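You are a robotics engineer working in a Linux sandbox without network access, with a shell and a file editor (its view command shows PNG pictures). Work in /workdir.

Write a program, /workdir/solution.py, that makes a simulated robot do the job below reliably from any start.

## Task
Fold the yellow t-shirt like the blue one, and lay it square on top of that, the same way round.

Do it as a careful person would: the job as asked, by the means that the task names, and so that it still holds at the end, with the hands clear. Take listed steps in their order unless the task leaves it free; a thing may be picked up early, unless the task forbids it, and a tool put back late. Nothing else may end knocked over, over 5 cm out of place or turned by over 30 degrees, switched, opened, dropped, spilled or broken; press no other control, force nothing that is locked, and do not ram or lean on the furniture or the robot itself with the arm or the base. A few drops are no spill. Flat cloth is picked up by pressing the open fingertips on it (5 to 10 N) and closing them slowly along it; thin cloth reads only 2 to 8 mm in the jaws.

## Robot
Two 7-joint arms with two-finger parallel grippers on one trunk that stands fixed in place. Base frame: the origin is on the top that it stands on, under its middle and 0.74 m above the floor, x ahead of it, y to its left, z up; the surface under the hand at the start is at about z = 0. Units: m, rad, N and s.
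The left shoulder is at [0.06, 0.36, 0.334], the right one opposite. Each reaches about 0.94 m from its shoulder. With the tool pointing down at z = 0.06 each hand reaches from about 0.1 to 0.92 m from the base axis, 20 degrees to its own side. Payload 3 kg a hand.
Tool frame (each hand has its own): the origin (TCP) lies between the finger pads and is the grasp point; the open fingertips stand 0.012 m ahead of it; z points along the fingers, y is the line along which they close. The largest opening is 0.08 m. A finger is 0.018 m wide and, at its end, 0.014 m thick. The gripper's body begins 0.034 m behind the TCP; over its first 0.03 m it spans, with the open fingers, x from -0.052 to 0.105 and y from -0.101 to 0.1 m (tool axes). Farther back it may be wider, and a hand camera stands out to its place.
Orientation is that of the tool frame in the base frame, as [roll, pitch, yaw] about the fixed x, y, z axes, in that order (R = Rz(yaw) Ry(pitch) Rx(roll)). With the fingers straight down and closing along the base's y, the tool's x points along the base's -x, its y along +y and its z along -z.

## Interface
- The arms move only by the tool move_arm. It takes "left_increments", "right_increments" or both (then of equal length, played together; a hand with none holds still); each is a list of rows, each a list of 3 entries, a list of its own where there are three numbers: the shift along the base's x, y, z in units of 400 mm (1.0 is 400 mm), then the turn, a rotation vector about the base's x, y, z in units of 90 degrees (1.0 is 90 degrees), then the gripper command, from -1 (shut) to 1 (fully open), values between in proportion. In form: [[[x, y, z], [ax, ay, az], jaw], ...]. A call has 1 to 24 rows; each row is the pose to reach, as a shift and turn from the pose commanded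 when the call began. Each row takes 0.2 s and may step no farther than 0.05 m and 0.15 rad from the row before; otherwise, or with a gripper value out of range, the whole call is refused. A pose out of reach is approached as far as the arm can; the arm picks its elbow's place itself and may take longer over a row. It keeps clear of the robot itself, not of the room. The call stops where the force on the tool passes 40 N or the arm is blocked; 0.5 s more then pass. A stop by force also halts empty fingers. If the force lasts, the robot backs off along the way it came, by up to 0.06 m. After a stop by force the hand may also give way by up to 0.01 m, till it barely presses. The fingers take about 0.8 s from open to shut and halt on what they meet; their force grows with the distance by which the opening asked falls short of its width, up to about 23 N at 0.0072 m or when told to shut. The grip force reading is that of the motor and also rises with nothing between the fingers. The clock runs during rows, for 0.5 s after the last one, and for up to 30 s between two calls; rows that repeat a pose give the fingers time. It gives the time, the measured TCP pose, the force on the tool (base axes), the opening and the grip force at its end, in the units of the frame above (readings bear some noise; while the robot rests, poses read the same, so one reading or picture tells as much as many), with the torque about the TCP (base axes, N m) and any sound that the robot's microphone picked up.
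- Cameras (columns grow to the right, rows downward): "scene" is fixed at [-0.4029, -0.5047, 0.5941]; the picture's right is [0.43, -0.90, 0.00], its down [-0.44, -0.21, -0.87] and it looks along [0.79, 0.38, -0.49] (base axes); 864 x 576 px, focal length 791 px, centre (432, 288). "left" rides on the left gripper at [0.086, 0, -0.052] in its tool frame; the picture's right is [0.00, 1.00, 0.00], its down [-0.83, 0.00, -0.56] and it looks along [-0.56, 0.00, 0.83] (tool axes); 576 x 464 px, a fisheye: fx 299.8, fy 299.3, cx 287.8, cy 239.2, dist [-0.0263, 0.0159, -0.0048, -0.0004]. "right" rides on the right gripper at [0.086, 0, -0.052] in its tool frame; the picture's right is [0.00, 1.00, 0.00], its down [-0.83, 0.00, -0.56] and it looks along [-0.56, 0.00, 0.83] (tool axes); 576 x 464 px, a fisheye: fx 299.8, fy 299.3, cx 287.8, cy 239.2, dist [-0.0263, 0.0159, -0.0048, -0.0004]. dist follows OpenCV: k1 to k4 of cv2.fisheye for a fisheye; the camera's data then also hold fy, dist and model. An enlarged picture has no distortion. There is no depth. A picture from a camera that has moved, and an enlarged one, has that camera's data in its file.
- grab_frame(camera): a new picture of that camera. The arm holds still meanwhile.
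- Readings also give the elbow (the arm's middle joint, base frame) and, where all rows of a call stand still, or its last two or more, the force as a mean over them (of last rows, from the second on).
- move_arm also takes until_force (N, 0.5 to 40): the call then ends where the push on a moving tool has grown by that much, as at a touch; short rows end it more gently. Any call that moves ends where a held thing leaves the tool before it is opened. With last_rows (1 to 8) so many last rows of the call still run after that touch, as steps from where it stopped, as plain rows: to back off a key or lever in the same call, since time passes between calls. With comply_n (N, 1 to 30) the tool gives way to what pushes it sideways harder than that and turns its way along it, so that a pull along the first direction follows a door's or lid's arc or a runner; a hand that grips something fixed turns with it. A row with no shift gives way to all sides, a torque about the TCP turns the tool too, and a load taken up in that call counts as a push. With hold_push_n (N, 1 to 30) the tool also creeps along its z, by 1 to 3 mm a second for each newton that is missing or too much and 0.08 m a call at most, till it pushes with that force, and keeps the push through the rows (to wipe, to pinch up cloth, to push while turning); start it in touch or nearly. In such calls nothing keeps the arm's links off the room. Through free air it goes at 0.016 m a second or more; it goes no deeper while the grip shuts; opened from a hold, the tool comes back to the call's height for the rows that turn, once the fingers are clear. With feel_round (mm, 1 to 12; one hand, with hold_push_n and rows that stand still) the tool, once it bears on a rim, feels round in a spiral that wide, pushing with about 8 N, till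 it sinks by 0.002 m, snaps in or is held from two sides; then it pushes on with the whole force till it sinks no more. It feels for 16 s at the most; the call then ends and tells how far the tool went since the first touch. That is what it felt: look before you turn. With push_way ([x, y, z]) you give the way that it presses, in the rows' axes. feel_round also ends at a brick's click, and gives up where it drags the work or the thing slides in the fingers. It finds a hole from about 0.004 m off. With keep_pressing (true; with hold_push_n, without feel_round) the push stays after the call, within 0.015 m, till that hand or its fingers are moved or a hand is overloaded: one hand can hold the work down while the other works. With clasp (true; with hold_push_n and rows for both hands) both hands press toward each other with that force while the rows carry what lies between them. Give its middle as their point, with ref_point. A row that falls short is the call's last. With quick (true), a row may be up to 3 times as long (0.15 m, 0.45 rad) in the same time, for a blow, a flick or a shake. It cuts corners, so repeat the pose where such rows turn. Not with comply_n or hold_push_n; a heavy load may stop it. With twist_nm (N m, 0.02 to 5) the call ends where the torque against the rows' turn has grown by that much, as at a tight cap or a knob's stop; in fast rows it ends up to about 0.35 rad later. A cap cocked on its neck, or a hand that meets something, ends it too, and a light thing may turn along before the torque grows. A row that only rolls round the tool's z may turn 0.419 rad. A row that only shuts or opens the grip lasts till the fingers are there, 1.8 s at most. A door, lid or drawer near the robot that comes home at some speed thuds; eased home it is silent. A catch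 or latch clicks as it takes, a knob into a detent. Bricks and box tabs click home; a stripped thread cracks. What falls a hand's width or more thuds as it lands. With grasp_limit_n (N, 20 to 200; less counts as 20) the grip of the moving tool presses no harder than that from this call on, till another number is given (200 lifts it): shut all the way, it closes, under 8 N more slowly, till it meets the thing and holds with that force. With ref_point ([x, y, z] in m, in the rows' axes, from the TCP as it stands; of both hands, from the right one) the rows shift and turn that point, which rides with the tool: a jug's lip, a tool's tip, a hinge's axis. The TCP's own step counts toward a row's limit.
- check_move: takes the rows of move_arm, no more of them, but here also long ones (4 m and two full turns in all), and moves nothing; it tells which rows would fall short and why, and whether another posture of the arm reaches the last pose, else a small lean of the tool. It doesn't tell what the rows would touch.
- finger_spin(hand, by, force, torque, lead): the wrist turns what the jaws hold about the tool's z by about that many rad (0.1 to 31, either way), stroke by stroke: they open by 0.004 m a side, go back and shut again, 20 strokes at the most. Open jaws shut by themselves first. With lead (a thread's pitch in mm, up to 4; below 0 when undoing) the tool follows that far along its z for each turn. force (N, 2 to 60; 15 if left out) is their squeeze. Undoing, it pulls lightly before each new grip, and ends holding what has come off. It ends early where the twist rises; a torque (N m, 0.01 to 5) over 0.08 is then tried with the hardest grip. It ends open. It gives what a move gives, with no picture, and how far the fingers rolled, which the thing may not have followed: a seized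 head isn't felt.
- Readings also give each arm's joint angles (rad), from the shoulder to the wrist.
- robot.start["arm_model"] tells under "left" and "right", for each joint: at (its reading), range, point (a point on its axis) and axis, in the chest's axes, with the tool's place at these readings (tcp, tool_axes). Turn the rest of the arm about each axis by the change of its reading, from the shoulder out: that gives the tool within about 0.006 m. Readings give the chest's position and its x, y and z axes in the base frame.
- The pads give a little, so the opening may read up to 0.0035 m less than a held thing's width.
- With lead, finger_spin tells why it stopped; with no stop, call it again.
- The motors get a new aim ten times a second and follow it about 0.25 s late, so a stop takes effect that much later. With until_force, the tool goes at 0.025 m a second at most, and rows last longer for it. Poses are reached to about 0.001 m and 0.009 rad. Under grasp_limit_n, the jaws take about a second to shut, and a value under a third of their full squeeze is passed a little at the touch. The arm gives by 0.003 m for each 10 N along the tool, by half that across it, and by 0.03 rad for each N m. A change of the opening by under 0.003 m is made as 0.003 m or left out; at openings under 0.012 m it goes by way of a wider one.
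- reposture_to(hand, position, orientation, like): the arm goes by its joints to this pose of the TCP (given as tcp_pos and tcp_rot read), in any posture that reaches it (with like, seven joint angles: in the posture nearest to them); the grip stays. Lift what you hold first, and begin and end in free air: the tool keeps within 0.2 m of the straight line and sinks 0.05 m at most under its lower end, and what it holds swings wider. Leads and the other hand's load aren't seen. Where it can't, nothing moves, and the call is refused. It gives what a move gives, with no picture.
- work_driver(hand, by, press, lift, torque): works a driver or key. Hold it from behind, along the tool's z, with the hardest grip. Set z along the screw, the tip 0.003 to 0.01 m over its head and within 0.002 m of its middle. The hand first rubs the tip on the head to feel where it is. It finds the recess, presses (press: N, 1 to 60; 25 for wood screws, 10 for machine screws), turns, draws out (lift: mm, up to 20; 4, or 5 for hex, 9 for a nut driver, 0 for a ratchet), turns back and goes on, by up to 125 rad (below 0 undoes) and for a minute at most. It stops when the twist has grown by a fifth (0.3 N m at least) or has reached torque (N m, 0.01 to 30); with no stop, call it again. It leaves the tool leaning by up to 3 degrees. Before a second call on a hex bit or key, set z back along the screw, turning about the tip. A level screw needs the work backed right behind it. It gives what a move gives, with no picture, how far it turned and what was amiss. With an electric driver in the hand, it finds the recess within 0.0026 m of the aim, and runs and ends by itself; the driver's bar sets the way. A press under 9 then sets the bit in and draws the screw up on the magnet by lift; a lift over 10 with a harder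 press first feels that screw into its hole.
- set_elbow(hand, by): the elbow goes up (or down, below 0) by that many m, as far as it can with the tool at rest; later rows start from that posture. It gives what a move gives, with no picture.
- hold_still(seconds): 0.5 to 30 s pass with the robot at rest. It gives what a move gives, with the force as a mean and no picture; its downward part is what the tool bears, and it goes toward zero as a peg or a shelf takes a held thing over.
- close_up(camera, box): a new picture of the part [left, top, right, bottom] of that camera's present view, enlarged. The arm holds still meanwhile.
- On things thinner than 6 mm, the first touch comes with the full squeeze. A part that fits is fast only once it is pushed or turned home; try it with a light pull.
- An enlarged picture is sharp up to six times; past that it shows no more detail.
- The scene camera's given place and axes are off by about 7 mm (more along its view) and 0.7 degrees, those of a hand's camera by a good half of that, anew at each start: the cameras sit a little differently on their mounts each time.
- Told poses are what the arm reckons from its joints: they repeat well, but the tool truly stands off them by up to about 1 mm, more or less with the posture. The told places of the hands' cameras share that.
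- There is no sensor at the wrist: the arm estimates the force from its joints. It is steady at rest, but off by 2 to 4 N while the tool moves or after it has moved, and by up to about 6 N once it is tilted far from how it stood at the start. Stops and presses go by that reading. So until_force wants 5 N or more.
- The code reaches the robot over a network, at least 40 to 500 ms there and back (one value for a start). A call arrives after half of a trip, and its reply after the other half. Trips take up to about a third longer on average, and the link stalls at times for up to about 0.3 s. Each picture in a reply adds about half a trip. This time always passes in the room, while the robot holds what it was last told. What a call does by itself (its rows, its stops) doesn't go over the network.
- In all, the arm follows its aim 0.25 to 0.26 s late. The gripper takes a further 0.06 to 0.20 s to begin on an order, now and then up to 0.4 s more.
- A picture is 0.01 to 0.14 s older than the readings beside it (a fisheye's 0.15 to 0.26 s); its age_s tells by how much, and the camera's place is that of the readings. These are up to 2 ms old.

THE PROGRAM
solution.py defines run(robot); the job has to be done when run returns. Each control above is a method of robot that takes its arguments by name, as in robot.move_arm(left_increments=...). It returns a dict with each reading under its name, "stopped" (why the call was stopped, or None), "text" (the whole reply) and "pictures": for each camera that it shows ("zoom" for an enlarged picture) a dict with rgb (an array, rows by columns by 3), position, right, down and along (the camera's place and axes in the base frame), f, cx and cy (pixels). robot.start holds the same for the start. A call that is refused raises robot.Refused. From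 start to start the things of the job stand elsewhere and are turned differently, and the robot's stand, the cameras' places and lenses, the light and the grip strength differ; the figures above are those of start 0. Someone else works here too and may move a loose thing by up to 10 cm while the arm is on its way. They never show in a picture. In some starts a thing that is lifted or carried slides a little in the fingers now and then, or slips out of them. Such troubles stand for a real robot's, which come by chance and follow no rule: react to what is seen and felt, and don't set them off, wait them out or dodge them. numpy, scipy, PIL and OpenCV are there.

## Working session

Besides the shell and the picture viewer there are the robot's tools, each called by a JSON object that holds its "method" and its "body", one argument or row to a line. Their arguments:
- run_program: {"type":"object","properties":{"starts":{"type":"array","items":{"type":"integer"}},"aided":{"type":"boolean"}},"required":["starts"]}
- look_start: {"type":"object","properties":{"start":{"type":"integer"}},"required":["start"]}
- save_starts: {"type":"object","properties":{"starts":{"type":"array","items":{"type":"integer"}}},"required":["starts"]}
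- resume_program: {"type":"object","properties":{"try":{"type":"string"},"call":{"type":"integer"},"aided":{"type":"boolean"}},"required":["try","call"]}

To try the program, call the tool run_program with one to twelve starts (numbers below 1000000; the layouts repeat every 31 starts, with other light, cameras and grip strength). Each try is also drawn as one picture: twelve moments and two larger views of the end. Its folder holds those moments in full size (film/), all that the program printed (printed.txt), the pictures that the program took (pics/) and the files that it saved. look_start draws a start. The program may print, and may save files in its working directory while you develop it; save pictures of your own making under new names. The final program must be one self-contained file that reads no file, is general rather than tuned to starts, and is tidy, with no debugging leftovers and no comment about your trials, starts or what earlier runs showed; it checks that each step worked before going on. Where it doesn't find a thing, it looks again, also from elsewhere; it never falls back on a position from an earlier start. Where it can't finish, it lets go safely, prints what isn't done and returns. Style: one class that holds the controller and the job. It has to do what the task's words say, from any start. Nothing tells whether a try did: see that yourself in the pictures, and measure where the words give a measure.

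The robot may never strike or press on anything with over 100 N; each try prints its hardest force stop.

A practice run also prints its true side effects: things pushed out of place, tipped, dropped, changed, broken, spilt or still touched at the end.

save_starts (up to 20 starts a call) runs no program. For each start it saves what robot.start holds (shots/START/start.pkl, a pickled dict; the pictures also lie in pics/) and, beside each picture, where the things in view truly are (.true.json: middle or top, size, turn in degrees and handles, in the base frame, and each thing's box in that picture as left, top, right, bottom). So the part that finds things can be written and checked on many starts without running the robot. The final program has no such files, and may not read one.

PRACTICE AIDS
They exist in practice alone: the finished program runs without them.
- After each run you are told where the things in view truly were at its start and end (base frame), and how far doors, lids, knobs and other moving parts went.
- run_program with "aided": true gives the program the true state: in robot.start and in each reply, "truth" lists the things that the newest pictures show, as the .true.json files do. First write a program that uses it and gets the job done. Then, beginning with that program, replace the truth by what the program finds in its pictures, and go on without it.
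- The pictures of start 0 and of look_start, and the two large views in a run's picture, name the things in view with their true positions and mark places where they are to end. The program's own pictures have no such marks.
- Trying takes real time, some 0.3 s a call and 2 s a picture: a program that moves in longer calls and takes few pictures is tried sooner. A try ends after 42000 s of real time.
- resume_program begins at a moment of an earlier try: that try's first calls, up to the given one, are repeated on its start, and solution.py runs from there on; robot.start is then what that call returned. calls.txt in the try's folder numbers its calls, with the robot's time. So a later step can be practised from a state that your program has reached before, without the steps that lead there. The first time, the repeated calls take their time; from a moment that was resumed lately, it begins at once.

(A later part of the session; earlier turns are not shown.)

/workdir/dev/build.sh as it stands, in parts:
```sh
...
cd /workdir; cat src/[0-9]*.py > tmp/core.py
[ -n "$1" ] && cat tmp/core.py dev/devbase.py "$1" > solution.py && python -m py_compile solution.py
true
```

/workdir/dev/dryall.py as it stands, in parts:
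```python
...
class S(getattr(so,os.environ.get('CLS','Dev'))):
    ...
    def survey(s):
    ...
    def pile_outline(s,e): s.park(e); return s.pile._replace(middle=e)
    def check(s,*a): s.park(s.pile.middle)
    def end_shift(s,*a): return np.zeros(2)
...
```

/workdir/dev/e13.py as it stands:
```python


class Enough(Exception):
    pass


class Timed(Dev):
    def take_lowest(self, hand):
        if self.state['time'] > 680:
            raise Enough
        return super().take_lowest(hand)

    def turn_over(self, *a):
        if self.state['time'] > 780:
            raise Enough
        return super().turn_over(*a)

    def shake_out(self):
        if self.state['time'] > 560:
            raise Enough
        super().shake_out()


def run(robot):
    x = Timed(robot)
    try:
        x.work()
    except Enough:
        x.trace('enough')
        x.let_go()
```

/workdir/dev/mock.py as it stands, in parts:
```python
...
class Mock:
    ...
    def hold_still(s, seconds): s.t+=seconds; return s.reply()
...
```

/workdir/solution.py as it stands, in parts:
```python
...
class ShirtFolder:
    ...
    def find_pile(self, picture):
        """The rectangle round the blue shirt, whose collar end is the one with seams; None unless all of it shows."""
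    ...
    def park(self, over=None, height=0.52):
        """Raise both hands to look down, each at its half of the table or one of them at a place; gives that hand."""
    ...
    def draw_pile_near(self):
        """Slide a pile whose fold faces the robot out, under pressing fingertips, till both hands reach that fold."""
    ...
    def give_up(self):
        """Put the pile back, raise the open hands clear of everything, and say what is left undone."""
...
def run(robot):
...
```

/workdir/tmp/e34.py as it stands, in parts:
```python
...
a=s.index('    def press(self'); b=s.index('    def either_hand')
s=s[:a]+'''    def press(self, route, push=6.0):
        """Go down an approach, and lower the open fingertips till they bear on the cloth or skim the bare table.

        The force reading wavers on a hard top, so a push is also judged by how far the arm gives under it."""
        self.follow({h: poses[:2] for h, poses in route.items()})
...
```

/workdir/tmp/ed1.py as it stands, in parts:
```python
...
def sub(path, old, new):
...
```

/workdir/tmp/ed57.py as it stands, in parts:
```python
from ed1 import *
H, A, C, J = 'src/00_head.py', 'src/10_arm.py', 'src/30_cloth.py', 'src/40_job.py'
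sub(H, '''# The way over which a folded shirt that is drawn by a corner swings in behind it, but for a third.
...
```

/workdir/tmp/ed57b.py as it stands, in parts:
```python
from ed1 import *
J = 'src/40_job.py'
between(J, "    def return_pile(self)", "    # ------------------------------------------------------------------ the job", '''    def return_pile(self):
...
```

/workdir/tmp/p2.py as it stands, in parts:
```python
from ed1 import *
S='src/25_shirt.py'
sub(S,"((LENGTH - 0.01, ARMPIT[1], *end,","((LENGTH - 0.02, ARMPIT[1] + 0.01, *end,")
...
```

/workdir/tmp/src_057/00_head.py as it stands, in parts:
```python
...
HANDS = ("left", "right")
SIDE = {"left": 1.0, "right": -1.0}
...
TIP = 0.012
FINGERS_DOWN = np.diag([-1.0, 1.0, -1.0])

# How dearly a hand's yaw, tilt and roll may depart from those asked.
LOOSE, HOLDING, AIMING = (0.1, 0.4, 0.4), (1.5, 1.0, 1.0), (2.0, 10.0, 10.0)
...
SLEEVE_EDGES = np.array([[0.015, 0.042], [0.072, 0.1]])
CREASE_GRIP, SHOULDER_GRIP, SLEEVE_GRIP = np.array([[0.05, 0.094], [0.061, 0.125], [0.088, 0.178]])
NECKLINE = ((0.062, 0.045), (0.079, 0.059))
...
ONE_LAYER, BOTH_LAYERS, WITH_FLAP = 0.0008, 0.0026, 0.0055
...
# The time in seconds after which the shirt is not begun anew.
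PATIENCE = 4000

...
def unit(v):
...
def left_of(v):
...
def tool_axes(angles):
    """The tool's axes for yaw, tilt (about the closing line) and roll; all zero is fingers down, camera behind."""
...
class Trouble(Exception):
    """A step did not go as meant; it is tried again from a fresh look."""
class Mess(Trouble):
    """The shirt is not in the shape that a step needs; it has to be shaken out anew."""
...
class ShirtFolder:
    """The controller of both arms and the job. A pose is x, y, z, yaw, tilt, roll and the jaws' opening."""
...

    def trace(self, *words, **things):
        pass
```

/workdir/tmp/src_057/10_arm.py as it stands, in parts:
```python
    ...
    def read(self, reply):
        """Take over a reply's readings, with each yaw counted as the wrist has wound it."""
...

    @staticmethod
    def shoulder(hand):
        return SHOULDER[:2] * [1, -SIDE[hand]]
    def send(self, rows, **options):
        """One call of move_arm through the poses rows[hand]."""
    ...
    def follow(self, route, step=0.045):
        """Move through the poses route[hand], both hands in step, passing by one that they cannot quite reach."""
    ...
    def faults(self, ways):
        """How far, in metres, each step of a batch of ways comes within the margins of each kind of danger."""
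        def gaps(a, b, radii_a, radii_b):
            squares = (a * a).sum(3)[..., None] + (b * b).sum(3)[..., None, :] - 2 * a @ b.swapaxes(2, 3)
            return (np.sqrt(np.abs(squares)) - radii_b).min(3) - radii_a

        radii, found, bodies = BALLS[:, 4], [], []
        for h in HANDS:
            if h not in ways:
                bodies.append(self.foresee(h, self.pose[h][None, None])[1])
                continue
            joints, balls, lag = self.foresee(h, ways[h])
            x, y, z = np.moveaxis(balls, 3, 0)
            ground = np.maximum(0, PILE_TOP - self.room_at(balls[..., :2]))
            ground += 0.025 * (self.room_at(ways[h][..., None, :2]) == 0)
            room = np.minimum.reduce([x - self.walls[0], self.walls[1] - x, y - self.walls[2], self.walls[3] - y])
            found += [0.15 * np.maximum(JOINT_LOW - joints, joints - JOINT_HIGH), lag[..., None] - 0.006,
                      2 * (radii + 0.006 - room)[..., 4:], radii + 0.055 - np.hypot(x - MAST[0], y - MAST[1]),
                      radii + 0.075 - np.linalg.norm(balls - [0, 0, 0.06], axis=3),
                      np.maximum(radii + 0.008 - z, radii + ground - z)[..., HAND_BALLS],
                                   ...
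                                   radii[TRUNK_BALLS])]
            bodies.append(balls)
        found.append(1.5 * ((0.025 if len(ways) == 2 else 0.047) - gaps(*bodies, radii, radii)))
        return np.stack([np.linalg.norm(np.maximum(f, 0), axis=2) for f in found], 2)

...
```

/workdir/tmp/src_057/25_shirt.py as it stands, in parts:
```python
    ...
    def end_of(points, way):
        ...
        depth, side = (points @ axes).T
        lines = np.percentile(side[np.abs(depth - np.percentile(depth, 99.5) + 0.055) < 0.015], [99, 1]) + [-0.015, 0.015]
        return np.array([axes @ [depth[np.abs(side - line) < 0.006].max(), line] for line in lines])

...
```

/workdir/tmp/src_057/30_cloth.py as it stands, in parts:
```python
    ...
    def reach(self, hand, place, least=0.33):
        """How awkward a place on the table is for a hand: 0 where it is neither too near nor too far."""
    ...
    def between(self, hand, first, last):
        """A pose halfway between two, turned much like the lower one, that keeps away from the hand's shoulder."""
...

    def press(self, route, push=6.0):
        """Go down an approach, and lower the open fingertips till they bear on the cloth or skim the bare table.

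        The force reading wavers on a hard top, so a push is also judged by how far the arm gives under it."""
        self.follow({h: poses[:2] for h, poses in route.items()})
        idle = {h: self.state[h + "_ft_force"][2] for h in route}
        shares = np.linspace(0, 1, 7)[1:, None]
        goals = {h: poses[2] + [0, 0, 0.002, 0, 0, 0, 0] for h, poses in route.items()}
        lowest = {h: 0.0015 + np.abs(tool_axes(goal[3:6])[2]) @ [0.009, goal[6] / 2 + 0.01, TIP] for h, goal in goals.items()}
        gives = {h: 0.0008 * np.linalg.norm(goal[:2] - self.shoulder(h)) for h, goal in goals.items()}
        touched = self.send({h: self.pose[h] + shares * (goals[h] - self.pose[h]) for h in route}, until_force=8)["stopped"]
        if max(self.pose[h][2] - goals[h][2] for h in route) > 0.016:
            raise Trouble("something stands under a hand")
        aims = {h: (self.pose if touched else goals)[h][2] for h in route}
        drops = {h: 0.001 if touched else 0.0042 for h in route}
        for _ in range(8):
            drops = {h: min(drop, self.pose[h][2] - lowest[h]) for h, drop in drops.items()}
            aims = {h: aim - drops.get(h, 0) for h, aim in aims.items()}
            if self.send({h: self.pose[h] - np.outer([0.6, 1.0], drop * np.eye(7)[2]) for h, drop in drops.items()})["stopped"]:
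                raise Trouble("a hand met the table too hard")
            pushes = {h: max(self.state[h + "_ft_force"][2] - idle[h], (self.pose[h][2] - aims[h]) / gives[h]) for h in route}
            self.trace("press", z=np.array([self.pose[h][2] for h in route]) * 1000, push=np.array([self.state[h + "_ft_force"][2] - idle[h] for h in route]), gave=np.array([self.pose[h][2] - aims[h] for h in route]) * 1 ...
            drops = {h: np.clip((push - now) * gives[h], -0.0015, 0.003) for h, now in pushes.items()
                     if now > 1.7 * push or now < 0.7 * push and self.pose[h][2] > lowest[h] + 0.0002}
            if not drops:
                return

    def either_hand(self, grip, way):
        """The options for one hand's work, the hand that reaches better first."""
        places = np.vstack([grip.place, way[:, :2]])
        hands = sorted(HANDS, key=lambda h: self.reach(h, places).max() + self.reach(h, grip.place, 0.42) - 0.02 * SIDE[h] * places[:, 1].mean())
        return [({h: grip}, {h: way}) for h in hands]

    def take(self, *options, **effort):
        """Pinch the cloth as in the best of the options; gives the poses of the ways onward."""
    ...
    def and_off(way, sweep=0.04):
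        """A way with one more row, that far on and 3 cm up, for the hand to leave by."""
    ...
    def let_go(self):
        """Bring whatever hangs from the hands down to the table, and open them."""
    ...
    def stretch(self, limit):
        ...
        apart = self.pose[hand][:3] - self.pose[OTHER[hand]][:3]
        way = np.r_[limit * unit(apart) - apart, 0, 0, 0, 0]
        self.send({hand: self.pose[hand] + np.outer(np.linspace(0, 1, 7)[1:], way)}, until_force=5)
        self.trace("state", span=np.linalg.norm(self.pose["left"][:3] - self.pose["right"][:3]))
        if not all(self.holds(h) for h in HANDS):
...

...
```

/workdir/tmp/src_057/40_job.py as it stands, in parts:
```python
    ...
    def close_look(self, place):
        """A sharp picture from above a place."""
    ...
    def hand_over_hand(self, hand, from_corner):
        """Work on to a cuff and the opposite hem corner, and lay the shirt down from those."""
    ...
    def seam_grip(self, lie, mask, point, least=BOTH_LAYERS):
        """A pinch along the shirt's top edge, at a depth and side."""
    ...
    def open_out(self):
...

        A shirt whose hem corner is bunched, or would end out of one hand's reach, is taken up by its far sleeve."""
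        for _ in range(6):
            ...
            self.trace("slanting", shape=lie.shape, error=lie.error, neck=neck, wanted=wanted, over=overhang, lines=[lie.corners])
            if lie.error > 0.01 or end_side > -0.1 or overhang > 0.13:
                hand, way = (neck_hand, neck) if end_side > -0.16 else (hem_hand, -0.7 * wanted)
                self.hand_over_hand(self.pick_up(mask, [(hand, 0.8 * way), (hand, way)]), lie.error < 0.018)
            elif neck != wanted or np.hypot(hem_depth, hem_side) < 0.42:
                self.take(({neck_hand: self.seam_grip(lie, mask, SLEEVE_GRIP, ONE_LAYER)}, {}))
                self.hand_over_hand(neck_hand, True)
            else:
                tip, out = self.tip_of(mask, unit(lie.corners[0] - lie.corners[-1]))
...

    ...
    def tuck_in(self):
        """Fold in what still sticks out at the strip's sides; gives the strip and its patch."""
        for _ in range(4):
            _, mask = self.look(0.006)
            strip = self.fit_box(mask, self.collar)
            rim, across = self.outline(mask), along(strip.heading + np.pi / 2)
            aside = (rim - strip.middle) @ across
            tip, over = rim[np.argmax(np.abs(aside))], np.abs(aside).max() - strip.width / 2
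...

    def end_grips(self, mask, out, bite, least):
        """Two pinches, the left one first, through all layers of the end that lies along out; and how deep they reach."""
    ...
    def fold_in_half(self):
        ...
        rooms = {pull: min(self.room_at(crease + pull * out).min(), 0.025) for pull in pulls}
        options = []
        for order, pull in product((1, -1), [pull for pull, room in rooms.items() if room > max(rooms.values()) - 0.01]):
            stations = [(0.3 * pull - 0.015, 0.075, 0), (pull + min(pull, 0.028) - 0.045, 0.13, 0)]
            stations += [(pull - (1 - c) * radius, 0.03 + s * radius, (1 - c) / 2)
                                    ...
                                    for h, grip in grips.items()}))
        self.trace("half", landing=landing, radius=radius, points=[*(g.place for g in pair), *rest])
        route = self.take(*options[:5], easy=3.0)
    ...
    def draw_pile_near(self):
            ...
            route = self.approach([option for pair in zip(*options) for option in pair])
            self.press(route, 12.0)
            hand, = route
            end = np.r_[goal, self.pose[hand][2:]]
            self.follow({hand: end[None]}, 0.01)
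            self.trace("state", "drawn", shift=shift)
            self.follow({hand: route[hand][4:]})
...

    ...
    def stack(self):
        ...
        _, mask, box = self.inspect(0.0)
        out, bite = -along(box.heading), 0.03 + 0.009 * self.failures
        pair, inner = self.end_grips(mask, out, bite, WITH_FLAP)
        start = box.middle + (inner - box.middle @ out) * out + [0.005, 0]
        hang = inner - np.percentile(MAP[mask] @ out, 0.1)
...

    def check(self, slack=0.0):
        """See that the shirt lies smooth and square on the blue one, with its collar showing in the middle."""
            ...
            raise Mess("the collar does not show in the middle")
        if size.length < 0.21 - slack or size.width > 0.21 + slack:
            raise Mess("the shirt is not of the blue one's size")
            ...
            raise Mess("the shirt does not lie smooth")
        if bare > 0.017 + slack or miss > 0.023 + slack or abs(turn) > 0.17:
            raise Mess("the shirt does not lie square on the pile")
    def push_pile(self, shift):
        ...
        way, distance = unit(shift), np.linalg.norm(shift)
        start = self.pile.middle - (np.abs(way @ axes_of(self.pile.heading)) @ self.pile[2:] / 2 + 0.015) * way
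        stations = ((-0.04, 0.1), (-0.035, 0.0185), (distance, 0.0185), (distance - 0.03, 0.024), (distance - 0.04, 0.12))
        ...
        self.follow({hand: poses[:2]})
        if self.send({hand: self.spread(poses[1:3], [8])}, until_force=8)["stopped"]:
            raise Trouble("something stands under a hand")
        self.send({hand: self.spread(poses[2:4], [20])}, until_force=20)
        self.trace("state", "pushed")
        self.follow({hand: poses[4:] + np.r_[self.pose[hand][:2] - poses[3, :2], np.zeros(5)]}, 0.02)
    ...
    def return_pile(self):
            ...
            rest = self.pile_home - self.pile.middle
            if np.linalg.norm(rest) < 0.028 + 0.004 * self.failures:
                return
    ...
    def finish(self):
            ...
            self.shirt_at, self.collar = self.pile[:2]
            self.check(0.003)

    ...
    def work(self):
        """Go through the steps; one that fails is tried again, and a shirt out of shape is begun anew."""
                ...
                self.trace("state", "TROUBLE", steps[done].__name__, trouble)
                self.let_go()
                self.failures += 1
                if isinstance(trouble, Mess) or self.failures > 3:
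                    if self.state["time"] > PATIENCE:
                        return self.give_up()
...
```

```bash
cd /workdir && cat > tmp/ed58.py <<'EOF'
from ed1 import *
H, A, S, C, J = 'src/00_head.py', 'src/10_arm.py', 'src/25_shirt.py', 'src/30_cloth.py', 'src/40_job.py'
sub(H, "PATIENCE = 4000", "PATIENCE = 3700")
sub(A, "        found.append(1.5 * ((0.025 if len(ways) == 2 else 0.047) - gaps(*bodies, radii, radii)))\n",
 """        one_below = np.abs(bodies[0] - bodies[1])[..., -1:, 2] > 0.18
        found.append(1.5 * (0.025 + 0.022 * one_below - gaps(*bodies, radii, radii)))
""")
sub(S, """        lines = np.percentile(side[np.abs(depth - np.percentile(depth, 99.5) + 0.055) < 0.015], [99, 1]) + [-0.015, 0.015]
""", """        band = side[np.abs(depth - np.percentile(depth, 99.5) + 0.055) < 0.015]
        if band.size < 400:
            raise Mess("the shirt has no broad end")
        lines = np.percentile(band, [99, 1]) + [-0.015, 0.015]
""")
sub(S, "depth[np.abs(side - line) < 0.006].max(), line] for line in lines])", "depth[np.abs(side - line) < 0.006].max(initial=depth.min()), line]\n                         for line in lines])")
between(C, "    def press(self", "    def either_hand", '''    def press(self, route, push=6.0):
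        """Go down an approach, and lower the open fingertips till they bear on the cloth or skim the bare table.

        The force reading wavers on a hard top, so a push is also judged by how far the arm gives under it.
        Each new attempt at a step skims the table more closely."""
        self.follow({h: poses[:2] for h, poses in route.items()})
        idle = {h: self.state[h + "_ft_force"][2] for h in route}
        goals = {h: poses[2] + 0.002 * UP for h, poses in route.items()}
        skim = 0.0015 - 0.0007 * self.failures
        lowest = {h: skim + np.abs(tool_axes(goal[3:6])[2]) @ [0.009, goal[6] / 2 + 0.01, TIP]
                  for h, goal in goals.items()}
        gives = {h: 0.0008 * np.linalg.norm(goal[:2] - self.shoulder(h)) for h, goal in goals.items()}
        touched = self.feel(goals, 6, 8)
        if max(self.pose[h][2] - goals[h][2] for h in route) > 0.016:
            raise Trouble("something stands under a hand")
        aims = {h: (self.pose if touched else goals)[h][2] for h in route}
        drops = {h: 0.001 if touched else 0.0042 for h in route}
        for _ in range(8):
            drops = {h: min(drop, self.pose[h][2] - lowest[h]) for h, drop in drops.items()}
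            aims = {h: aim - drops.get(h, 0) for h, aim in aims.items()}
            if self.send({h: self.pose[h] - np.outer([0.6, 1.0], drop * UP) for h, drop in drops.items()})["stopped"]:
                raise Trouble("a hand met the table too hard")
            pushes = {h: max(self.state[h + "_ft_force"][2] - idle[h], (self.pose[h][2] - aims[h]) / gives[h])
                      for h in route}
            self.trace("press", z=np.array([self.pose[h][2] for h in route]) * 1000, push=np.array([self.state[h + "_ft_force"][2] - idle[h] for h in route]), gave=np.array([self.pose[h][2] - aims[h] for h in route]) * 1000)
            drops = {h: np.clip((push - now) * gives[h], -0.0015, 0.003) for h, now in pushes.items()
                     if now > 1.7 * push or now < 0.7 * push and self.pose[h][2] > lowest[h] + 0.0002}
            if not drops:
                return

''')
sub(H, "FINGERS_DOWN = np.diag([-1.0, 1.0, -1.0])\n", "FINGERS_DOWN = np.diag([-1.0, 1.0, -1.0])\nUP = np.eye(7)[2]\n")
sub(A, "    @staticmethod\n    def spread(", '''    def feel(self, goals, steps, force):
        """Move slowly toward the poses goals[hand] till the push has grown by a force; gives whether it has."""
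        rows = {h: np.linspace(self.pose[h], goal, steps + 1)[1:] for h, goal in goals.items()}
        return bool(self.send(rows, until_force=force)["stopped"])

    @staticmethod
    def spread(''')
sub(C, """        way = np.r_[limit * unit(apart) - apart, 0, 0, 0, 0]
        self.send({hand: self.pose[hand] + np.outer(np.linspace(0, 1, 7)[1:], way)}, until_force=5)
""", """        self.feel({hand: self.pose[hand] + np.r_[limit * unit(apart) - apart, 0, 0, 0, 0]}, 6, 5)
""")
sub(J, """        if self.send({hand: self.spread(poses[1:3], [8])}, until_force=8)["stopped"]:
            raise Trouble("something stands under a hand")
        self.send({hand: self.spread(poses[2:4], [20])}, until_force=20)
""", """        if self.feel({hand: poses[2]}, 10, 8):
            raise Trouble("something stands under a hand")
        self.feel({hand: poses[3]}, 20, 20)
""")
sub(J, """            self.press(route, 12.0)
            hand, = route
            end = np.r_[goal, self.pose[hand][2:]]
            self.follow({hand: end[None]}, 0.01)
""", """            self.press(route, 10.0 + attempt)
            hand, = route
            self.feel({hand: np.r_[goal, self.pose[hand][2:]]}, 20, 20)
""")
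sub(J, """        for _ in range(4):
            self.pile = self.find_pile(self.close_look(self.pile.middle)) or self.pile
            (x, y), side = self.pile.middle, np.sign(self.pile.middle[1] - self.shirt_at[1])
            goal = (max(x, min(0.385, self.table[0] - 0.2)), side * min(max(side * y, side * self.shirt_at[1] + 0.32), 0.43))
""", """        for attempt in range(4):
            self.pile = self.find_pile(self.close_look(self.pile.middle)) or self.pile
            (x, y), side = self.pile.middle, np.sign(self.pile.middle[1] - self.shirt_at[1])
            goal = (max(x, min(0.385, self.table[0] - 0.2)),
                    side * min(max(side * y, side * self.shirt_at[1] + 0.32), 0.43))
""")
sub(J, "start = box.middle + (inner - box.middle @ out) * out + [0.005, 0]", "start = box.middle + (inner - box.middle @ out) * out")
sub(J, """0.03 + 0.009 * self.failures
        pair, inner = self.end_grips(mask, out, bite, WITH_FLAP)""", """0.03 + 0.005 * self.failures
        pair, inner = self.end_grips(mask, out, bite, WITH_FLAP - 0.0005 * self.failures)""")
sub(J, "is taken up by its far sleeve.", "is taken up by that shoulder.")
sub(J, "if lie.error > 0.01 or end_side > -0.1 or overhang > 0.13:", "if lie.error > (0.01 if end_side > -0.16 else 0.016) or end_side > -0.125 or overhang > 0.13:")
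sub(J, """            elif neck != wanted or np.hypot(hem_depth, hem_side) < 0.42:
                self.take(({neck_hand: self.seam_grip(lie, mask, SLEEVE_GRIP, ONE_LAYER)}, {}))
                self.hand_over_hand(neck_hand, True)
""", """            elif neck != wanted or lie.error > 0.01 or np.hypot(hem_depth, hem_side) < 0.42:
                self.take(({neck_hand: self.seam_grip(lie, mask, SHOULDER_GRIP, ONE_LAYER)}, {}))
                self.hand_over_hand(neck_hand, from_corner=False)
""")
sub(H, "CREASE_GRIP, SHOULDER_GRIP, SLEEVE_GRIP = np.array([[0.05, 0.094], [0.061, 0.125], [0.088, 0.178]])", "CREASE_GRIP, SHOULDER_GRIP = np.array([0.05, 0.094]), np.array([0.061, 0.125])")
sub(J, "if size.length < 0.21 - slack or size.width > 0.21 + slack:", "if abs(size.length - 0.232) > 0.019 + slack or abs(size.width - 0.192) > 0.018 + slack:")
sub(J, "miss > 0.023 + slack or", "miss > 0.023 + 2 * slack or")
sub(J, "self.check(0.003)", "self.check(slack=0.004)")
sub(J, "                self.let_go()\n                self.failures += 1\n", "                self.let_go()\n                self.read(self.robot.hold_still(seconds=0.5))\n                self.failures += 1\n")
EOF
PYTHONPATH=tmp python tmp/ed58.py && cat > dev/final.py <<'EOF'
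"""build the final solution.py: the sources without their traces"""
import ast, glob, re
s = ''.join(open(f).read() for f in sorted(glob.glob('/workdir/src/[0-9]*.py')))
lines = s.split('\n'); drop = set()
for n in ast.walk(ast.parse(s)):
    if isinstance(n, ast.Expr) and isinstance(n.value, ast.Call) and getattr(n.value.func, 'attr', '') == 'trace':
        drop |= set(range(n.lineno - 1, n.end_lineno))
    if isinstance(n, ast.FunctionDef) and n.name == 'trace':
        drop |= set(range(n.lineno - 1, n.end_lineno + 1))
s = '\n'.join(l for i, l in enumerate(lines) if i not in drop).rstrip() + '\n\n\ndef run(robot):\n    ShirtFolder(robot).work()\n'
open('/workdir/solution.py', 'w').write(s)
tree = ast.parse(s)
for i, l in enumerate(s.split('\n')):
    if len(l) > 120: print('long', i + 1, len(l), l.strip())
for f in ast.walk(tree):
    if isinstance(f, ast.FunctionDef):
        st = {n.id for n in ast.walk(f) if isinstance(n, ast.Name) and isinstance(n.ctx, ast.Store)} | {a.arg for a in f.args.args}
        ld = {n.id for n in ast.walk(f) if isinstance(n, ast.Name) and isinstance(n.ctx, ast.Load)}
        if st - ld - {'_'}: print('unused', f.name, st - ld - {'_'})
        if len(re.findall(r'\b%s\b' % f.name, s)) < 2 and f.name not in ('run', '__init__'): print('uncalled', f.name)
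for name in set(re.findall(r'\b[A-Z][A-Z_]{2,}\b', s)):
    if len(re.findall(r'\b%s\b' % name, s)) < 2: print('const', name)
print(len(s.split('\n')), 'lines')
EOF
python dev/final.py
```

```text
long 295 122 knots = self.chance.normal(0, 0.35, (count, len(hands), 4, 3)) * self.chance.random((count, len(hands), 1, 1))
long 315 129 return {h: tried[i, 1:] for i, h in enumerate(hands)}, error @ error + 0.004 * counts.sum() + (worst / 0.006) ** 2, worst
long 324 122 choices.append(sorted(np.pi * np.arange(-6, 7), key=lambda turn: abs(turn - middle))[:2] if detour else [0.0])
long 641 123 options += [({h: poses[:1] * 2 + poses[1:] if h == late else poses + poses[-1:] for h, poses in route.items()},
long 736 145 hands = sorted(HANDS, key=lambda h: self.reach(h, places).max() + self.reach(h, grip.place, 0.42) - 0.02 * SIDE[h] * places[:, 1].mean())
long 869 123 piles = [(abs(pile.middle[1] - self.pose[h][1]), pile) for h in HANDS if (pile := self.find_pile(pictures[h]))]
long 912 121 """How far the shirt hangs below a hand, as the other hand's camera sees it; a short bundle is above its view."""
long 955 129 cloth += [(outward, side * left, -0.03) for outward, left in ((0.23, 0.1), (0.17, 0.18)) for side in (1, -1)]
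long 1120 122 """Two pinches, the left one first, through all layers of the end that lies along out; and how deep they reach."""
long 1139 121 for order, pull in product((1, -1), [pull for pull, room in rooms.items() if room > max(rooms.values()) - 0.01]):
long 1144 130 options.append((grips, {h: self.and_off([(*(grip.place + (ahead - grip.gap / 2) * out + share * aside * left_of(out)),
long 1186 122 if not (0.19 < box.length < 0.245 and 0.155 < box.width < 0.197 + slack and over < 0.015 + slack and fill > 0.96):
long 1278 122 stations = ((-0.04, 0.1), (-0.035, 0.0185), (distance, 0.0185), (distance - 0.03, 0.024), (distance - 0.04, 0.12))
uncalled rim_of
const RETR_EXTERNAL
const TM_CCOEFF_NORMED
const CHAIN_APPROX_NONE
const TCP
const INTER_LINEAR
1355 lines
```

```bash
cd /workdir && grep -oH "limit at [0-9]* N" runs/*/log.txt | sed -e 's/runs\///' -e 's/\/log.txt:limit at//' | uniq | awk '$2>44' | tr '\n' ';'; cat > tmp/ed58b.py <<'EOF'
from ed1 import *
H, A, S, C, J = 'src/00_head.py', 'src/10_arm.py', 'src/25_shirt.py', 'src/30_cloth.py', 'src/40_job.py'
s=open(S).read(); i=s.index("\n    @staticmethod\n    def rim_of"); open(S,'w').write(s[:i])
sub('dev/devbase.py', "\n    def trace(self", s[i:]+"\n    def trace(self")
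sub(A, "            knots = self.chance.normal(0, 0.35, (count, len(hands), 4, 3)) * self.chance.random((count, len(hands), 1, 1))\n",
"""            knots = self.chance.normal(0, 0.35, (count, len(hands), 4, 3))
            knots *= self.chance.random((count, len(hands), 1, 1))
""")
sub(A, "        return {h: tried[i, 1:] for i, h in enumerate(hands)}, error @ error + 0.004 * counts.sum() + (worst / 0.006) ** 2, worst\n",
"""        cost = error @ error + 0.004 * counts.sum() + (worst / 0.006) ** 2
        return {h: tried[i, 1:] for i, h in enumerate(hands)}, cost, worst
""")
sub(A, "            choices.append(sorted(np.pi * np.arange(-6, 7), key=lambda turn: abs(turn - middle))[:2] if detour else [0.0])\n",
"""            half_turns = sorted(np.pi * np.arange(-6, 7), key=lambda turn: abs(turn - middle))
            choices.append(half_turns[:2] if detour else [0.0])
""")
sub(C, """            options += [({h: poses[:1] * 2 + poses[1:] if h == late else poses + poses[-1:] for h, poses in route.items()},
                         [HOLDING, LOOSE, LOOSE, AIMING]) for late in HANDS]
""", """            for late in HANDS:
                in_turn = {h: poses[:1] + poses if h == late else poses + poses[-1:] for h, poses in route.items()}
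                options.append((in_turn, [HOLDING, LOOSE, LOOSE, AIMING]))
""")
sub(C, "        hands = sorted(HANDS, key=lambda h: self.reach(h, places).max() + self.reach(h, grip.place, 0.42) - 0.02 * SIDE[h] * places[:, 1].mean())\n        return [({h: grip}, {h: way}) for h in hands]\n",
"""        costs = {h: self.reach(h, places).max() + self.reach(h, grip.place, 0.42) - 0.02 * SIDE[h] * places[:, 1].mean()
                 for h in HANDS}
        return [({h: grip}, {h: way}) for h in sorted(HANDS, key=costs.get)]
""")
sub(J, "for h in HANDS if (pile := self.find_pile(pictures[h]))]", "for h in HANDS\n                     if (pile := self.find_pile(pictures[h]))]")
sub(J, "as the other hand's camera sees it; a short bundle is above its view.", "as the other hand sees it; a short bundle stays above that view.")
sub(J, "((0.23, 0.1), (0.17, 0.18)) for side in (1, -1)]", "((0.23, 0.1), (0.17, 0.18))\n                              for side in (1, -1)]")
sub(J, "Two pinches, the left one first, through all layers of the end that lies along out; and how deep they reach.", "Two pinches, the left one first, through all layers of the end along out, and how far in they reach.")
sub(J, """        options = []
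        for order, pull in product((1, -1), [pull for pull, room in rooms.items() if room > max(rooms.values()) - 0.01]):
""", """        pulls = [pull for pull, room in rooms.items() if room > max(rooms.values()) - 0.01]
        options = []
        for order, pull in product((1, -1), pulls):
""")
between(J, "            options.append((grips, {h: self.and_off(", '        self.trace("half"', '''            ways = {h: [(*(grip.place + (ahead - grip.gap / 2) * out + share * aside * left_of(out)), height, 0)
                        for ahead, height, share in stations] for h, grip in grips.items()}
            options.append((grips, {h: self.and_off(way) for h, way in ways.items()}))
''')
sub(J, "        if not (0.19 < box.length < 0.245 and 0.155 < box.width < 0.197 + slack and over < 0.015 + slack and fill > 0.96):\n",
"""        sized = 0.19 < box.length < 0.245 + slack and 0.155 < box.width < 0.197 + slack
        if not sized or over > 0.015 + slack or fill < 0.96:
""")
sub(J, "        stations = ((-0.04, 0.1), (-0.035, 0.0185), (distance, 0.0185), (distance - 0.03, 0.024), (distance - 0.04, 0.12))\n",
"        stations = ((-0.04, 0.1), (-0.035, 0.0185), (distance, 0.0185), (distance - 0.03, 0.024),\n                    (distance - 0.04, 0.12))\n")
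EOF
PYTHONPATH=tmp python tmp/ed58b.py && python dev/final.py | grep -v const; dev/build.sh dev/e13.py; grep -n "SLEEVE_GRIP" dev/*.py; cat dev/dryearly.py | head -50
```

```text
011_start17 52 N;011_start17 48 N;011_start18 51 N;012_start28 177 N;012_start30 65 N;015_start5 48 N;017_start17 91 N;021_start0 48 N;021_start0 54 N;021_start0 58 N;021_start0 45 N;021_start17 64 N;021_start17 59 N;021_start28 52 N;021_start8 54 N;021_start8 80 N;023_start12 51 N;023_start24 109 N;023_start24 60 N;023_start3 62 N;024_start24 48 N;025_start25 53 N;028_start12 49 N;028_start5 49 N;028_start5 52 N;032_start50 52 N;033_start33 57 N;033_start40 57 N;033_start55 69 N;033_start55 58 N;033_start56 52 N;033_start56 70 N;033_start60 50 N;033_start60 54 N;055_start10 58 N;056_start10 60 N;1359 lines
"""kinematic dry run of the early stages with synthetic masks"""
import sys, os, time; sys.path[:0]=['/workdir/dev','/workdir']
import numpy as np, cv2
import solution as so; from mock import Mock
from solution import *
def poly(c):
    m=np.zeros(MAP.shape[:2],np.uint8); cv2.fillPoly(m,[np.round(((np.array(c)-MAP[0,0])/CELL)[:,::-1]).astype(np.int32)],1); return m>0
class S(Dev):
    mask=None
    def shot(s,*a,**k): pass
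    def look(s,height=0):
        if s.mask is None:
            s.park(); pictures={h:s.photo(h) for h in HANDS}
            m=s.yellow(np.where(MAP[..., 1:] > 0, *(s.top_view(pictures[h], 0.01) for h in HANDS)))
        else: m=s.mask
        s.park(MAP[m].mean(0)); s.shirt_at=MAP[m].mean(0); s.view=None; return None,m
    def hang_length(s,hand):
        s.nh=getattr(s,'nh',0)+1; s.fake=poly(s.free_spot()+np.array([[-.03,-.05*SIDE[hand]],[.03,0],[.05,.2*SIDE[hand]],[-.05,.2*SIDE[hand]]]))
        return [.33,.45,.47][min(s.nh-1,2)]
    def yellow(s,im):
        f=getattr(s,'fake',None); s.fake=None
        return f if f is not None else super().yellow(im)
    def stretch(s,limit):
        try: super().stretch(limit)
        except Trouble: pass
        return s.span
    def plan(s,*a,**k):
        s.cost,r=super().plan(*a,**k); return s.cost,r
    def clear(s,options,*a,**k):
        s.seen=[]
        try: r=super().clear(options,*a,**k)
        except NoWay: s.noway+=1; raise
        c,w=min(q for q in s.seen if q[1]<.02); s.worst=max(s.worst,w); s.top=max(getattr(s,'top',0),c); return r
    def trace(s,*w,**k):
        if w[0]=='plan': s.seen.append((k['cost'],k['worst']))
        k.pop('view',None); super().trace(*w,**k)
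    def pick_up(s,*a):
        global line
        h=super().pick_up(*a); line+=f" {h}/{a[2:]} r={np.linalg.norm(s.pose[h][:2]-s.shoulder(h)):.2f}"; return h
    def lay(s,spot,span,depth):
        s.spot=spot; super().lay(spot,span,depth)
for n in map(int,sys.argv[1:]):
    d=f'/workdir/tmp/dry_start{n}'; os.makedirs(d,exist_ok=True); os.chdir(d)
    if os.path.exists('log.txt'): os.remove('log.txt')
    x=S(Mock(n)); x.view=None; line=f'{n:2d}'
    def step(name,f):
        global line
        x.noway=x.worst=x.top=0; t=time.time()
        try: f(); ok=''
        except Trouble as e: ok=' FAIL '+str(e)
```

```bash
cd /workdir && sed -i 's/skim = 0.0015 - 0.0007 \* self.failures/skim = 0.0015 - 0.0006 * min(self.failures, 2)/' src/30_cloth.py && dev/build.sh dev/e13.py && time (dev/dryall.sh dryearly 0 6 7 10 12 14 16 19 | cut -c1-220; dev/dryall.sh dryall 0 14 | cut -c1-330; NECK=-1 dev/dryall.sh dryall 7 16 10 20| cut -c1-330)
```

```text
 0 left/() r=0.61 | shake cost 1.1 worst 3 noway 0 2s | open1 cost 3.4 worst 4 noway 0 4s | open-1 cost 2.0 worst 2 noway 0 3s
 6 right/() r=0.52 | shake cost 0.5 worst 2 noway 0 1s | open1 cost 1.6 worst 2 noway 0 3s | open-1 cost 0.2 worst 1 noway 0 1s FAIL (flip)
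 7 left/() r=0.63 | shake cost 0.1 worst 0 noway 0 1s | open1 cost 0.1 worst 0 noway 0 1s FAIL (flip) | open-1 cost 0.5 worst 1 noway 0 3s
10 left/() r=0.59 | shake cost 1.1 worst 3 noway 0 2s | open1 cost 2.2 worst 2 noway 0 3s | open-1 cost 1.6 worst 1 noway 0 3s
12 left/() r=0.59 | shake cost 1.6 worst 4 noway 0 1s | open1 cost 2.5 worst 2 noway 0 3s | open-1 cost 2.2 worst 2 noway 0 3s
14 right/() r=0.53 | shake cost 1.0 worst 3 noway 0 1s | open1 cost 1.8 worst 2 noway 0 3s | open-1 cost 0.1 worst 0 noway 0 1s FAIL (flip)
16 left/() r=0.60 | shake cost 0.1 worst 0 noway 0 1s | open1 cost 0.1 worst 0 noway 0 1s FAIL (flip) | open-1 cost 0.5 worst 1 noway 0 3s
19 right/() r=0.48 | shake cost 2.5 worst 6 noway 0 1s | open1 cost 1.8 worst 1 noway 0 3s | open-1 cost 0.1 worst 1 noway 0 1s FAIL (flip)
                                                  ~~~~^^^^^^^^^^^^^^^^^^^
                                                  ~~~~^^^^^^^^^^^^^^^^^^^
         ~^^
         ~^^
    self.check(slack=0.004)
    self.check(slack=0.004)
    step('stack',x.stack); step('check',x.check); step('finish',x.finish)
    step('stack',x.stack); step('check',x.check); step('finish',x.finish)
    try: f(); ok=''
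    try: f(); ok=''
    ~~~~~~~~~~^^^^^^^^^^^^^
    ~~~~~~~~~~^^^^^^^^^^^^^
  File "/workdir/dev/dryall.py", line 60, in step
  File "/workdir/dev/dryall.py", line 60, in step
  File "/workdir/dev/dryall.py", line 70, in <module>
  File "/workdir/dev/dryall.py", line 70, in <module>
  File "/workdir/solution.py", line 1360, in finish
  File "/workdir/solution.py", line 1360, in finish
Traceback (most recent call last):
Traceback (most recent call last):
TypeError: S.check() got an unexpected keyword argument 'slack'
TypeError: S.check() got an unexpected keyword argument 'slack'
                                                  ~~~~^^^^^^^^^^^^^^^^^^^
                                                  ~~~~^^^^^^^^^^^^^^^^^^^
         ~^^
         ~^^
    self.check(slack=0.004)
    self.check(slack=0.004)
    step('stack',x.stack); step('check',x.check); step('finish',x.finish)
    step('stack',x.stack); step('check',x.check); step('finish',x.finish)
    try: f(); ok=''
    try: f(); ok=''
    ~~~~~~~~~~^^^^^^^^^^^^^
    ~~~~~~~~~~^^^^^^^^^^^^^
  File "/workdir/dev/dryall.py", line 60, in step
  File "/workdir/dev/dryall.py", line 60, in step
  File "/workdir/dev/dryall.py", line 70, in <module>
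  File "/workdir/dev/dryall.py", line 70, in <module>
  File "/workdir/solution.py", line 1360, in finish
  File "/workdir/solution.py", line 1360, in finish
Traceback (most recent call last):
Traceback (most recent call last):
TypeError: S.check() got an unexpected keyword argument 'slack'
TypeError: S.check() got an unexpected keyword argument 'slack'
 7 neck -1 dc -0.044 spot [ 0.22 -0.36] -0.05 | half 0.1 8.0 0.0 cost 8.0 worst 3 tilt 0.66 noway 0 2s at [ 0.32 -0.1 ] | stack 0.1 0.0 0.0 14.6 end [1.9, 0.5, 0.4, 1.7, -0.5, 0.5] c [14.6] cost 14.6 worst 4 tilt 0.91 noway 0 39s | finish cost 0.0 worst 0 tilt 0.00 noway 0 0s
16 neck -1 dc -0.025 spot [ 0.22 -0.36] -0.05 | half 0.1 8.0 0.0 cost 8.0 worst 5 tilt 0.67 noway 0 2s at [ 0.32 -0.1 ] | stack 0.1 0.0 11.2 end [1.6, 0.4, 0.4, 1.5, -0.4, 0.4] c [11.2] cost 11.2 worst 4 tilt 0.61 noway 0 15s | finish cost 0.0 worst 0 tilt 0.00 noway 0 0s
real	2m42.087s
user	3m54.897s
sys	0m5.557s
```

```bash
cd /workdir && sed -i 's/def check(s,\*a): s.park/def check(s,*a,**k): s.park/' dev/dryall.py && cp -r src tmp/src_058 && python dev/final.py | grep -v const && cp solution.py tmp/final_058.py && cat > tmp/smoke.py <<'EOF'
import sys; sys.path[:0]=['/workdir/dev','/workdir']
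import solution as so, numpy as np; from mock import Mock
so.PATIENCE=30
so.run(Mock(0))
class S(so.ShirtFolder):
    def pile_outline(s,e): s.park(e); return s.pile._replace(middle=e)
x=S(Mock(12)); x.survey(); x.pile_home=x.pile.middle+[-.08,-.08]; x.give_up(); print(x.pile.middle-x.pile_home)
x=S(Mock(12)); x.survey()
try: x.draw_pile_near()
except so.Trouble as e: print(e)
EOF
time python tmp/smoke.py
```

```text
1359 lines
Step open_out has failed: the shirt does not lie spread between its corners.
Not done: the yellow shirt does not lie neatly folded on the blue one.
Not done: the yellow shirt does not lie neatly folded on the blue one.
Nor is all put back: no clear way for the arms.
[0.08 0.08]
the pile does not slide into reach
real	0m26.387s
user	0m26.143s
sys	0m0.536s
```

```bash
cd /workdir && sed -i 's/0.028 + 0.004 \* self.failures/0.028 + 0.005 * self.failures/; s/@ self.pile\[2:\] \/ 2 + 0.015) \* way/@ self.pile[2:] \/ 2 + 0.021) * way/; s/stations = ((-0.04, 0.1), (-0.035, 0.0185)/stations = ((-0.035, 0.1), (-0.03, 0.0185)/' src/40_job.py && cp src/* tmp/src_058/ && python dev/final.py | grep -v const && cp solution.py tmp/final_058.py && grep -n "0.021) \* way\|(-0.03, 0.0185)\|0.028 + 0.005" solution.py && python -m py_compile solution.py && grep -c trace solution.py
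```

```text
1359 lines
1280:        start = self.pile.middle - (np.abs(way @ axes_of(self.pile.heading)) @ self.pile[2:] / 2 + 0.021) * way
1281:        stations = ((-0.035, 0.1), (-0.03, 0.0185), (distance, 0.0185), (distance - 0.03, 0.024),
1310:            if np.linalg.norm(rest) < 0.028 + 0.005 * self.failures:
0
```

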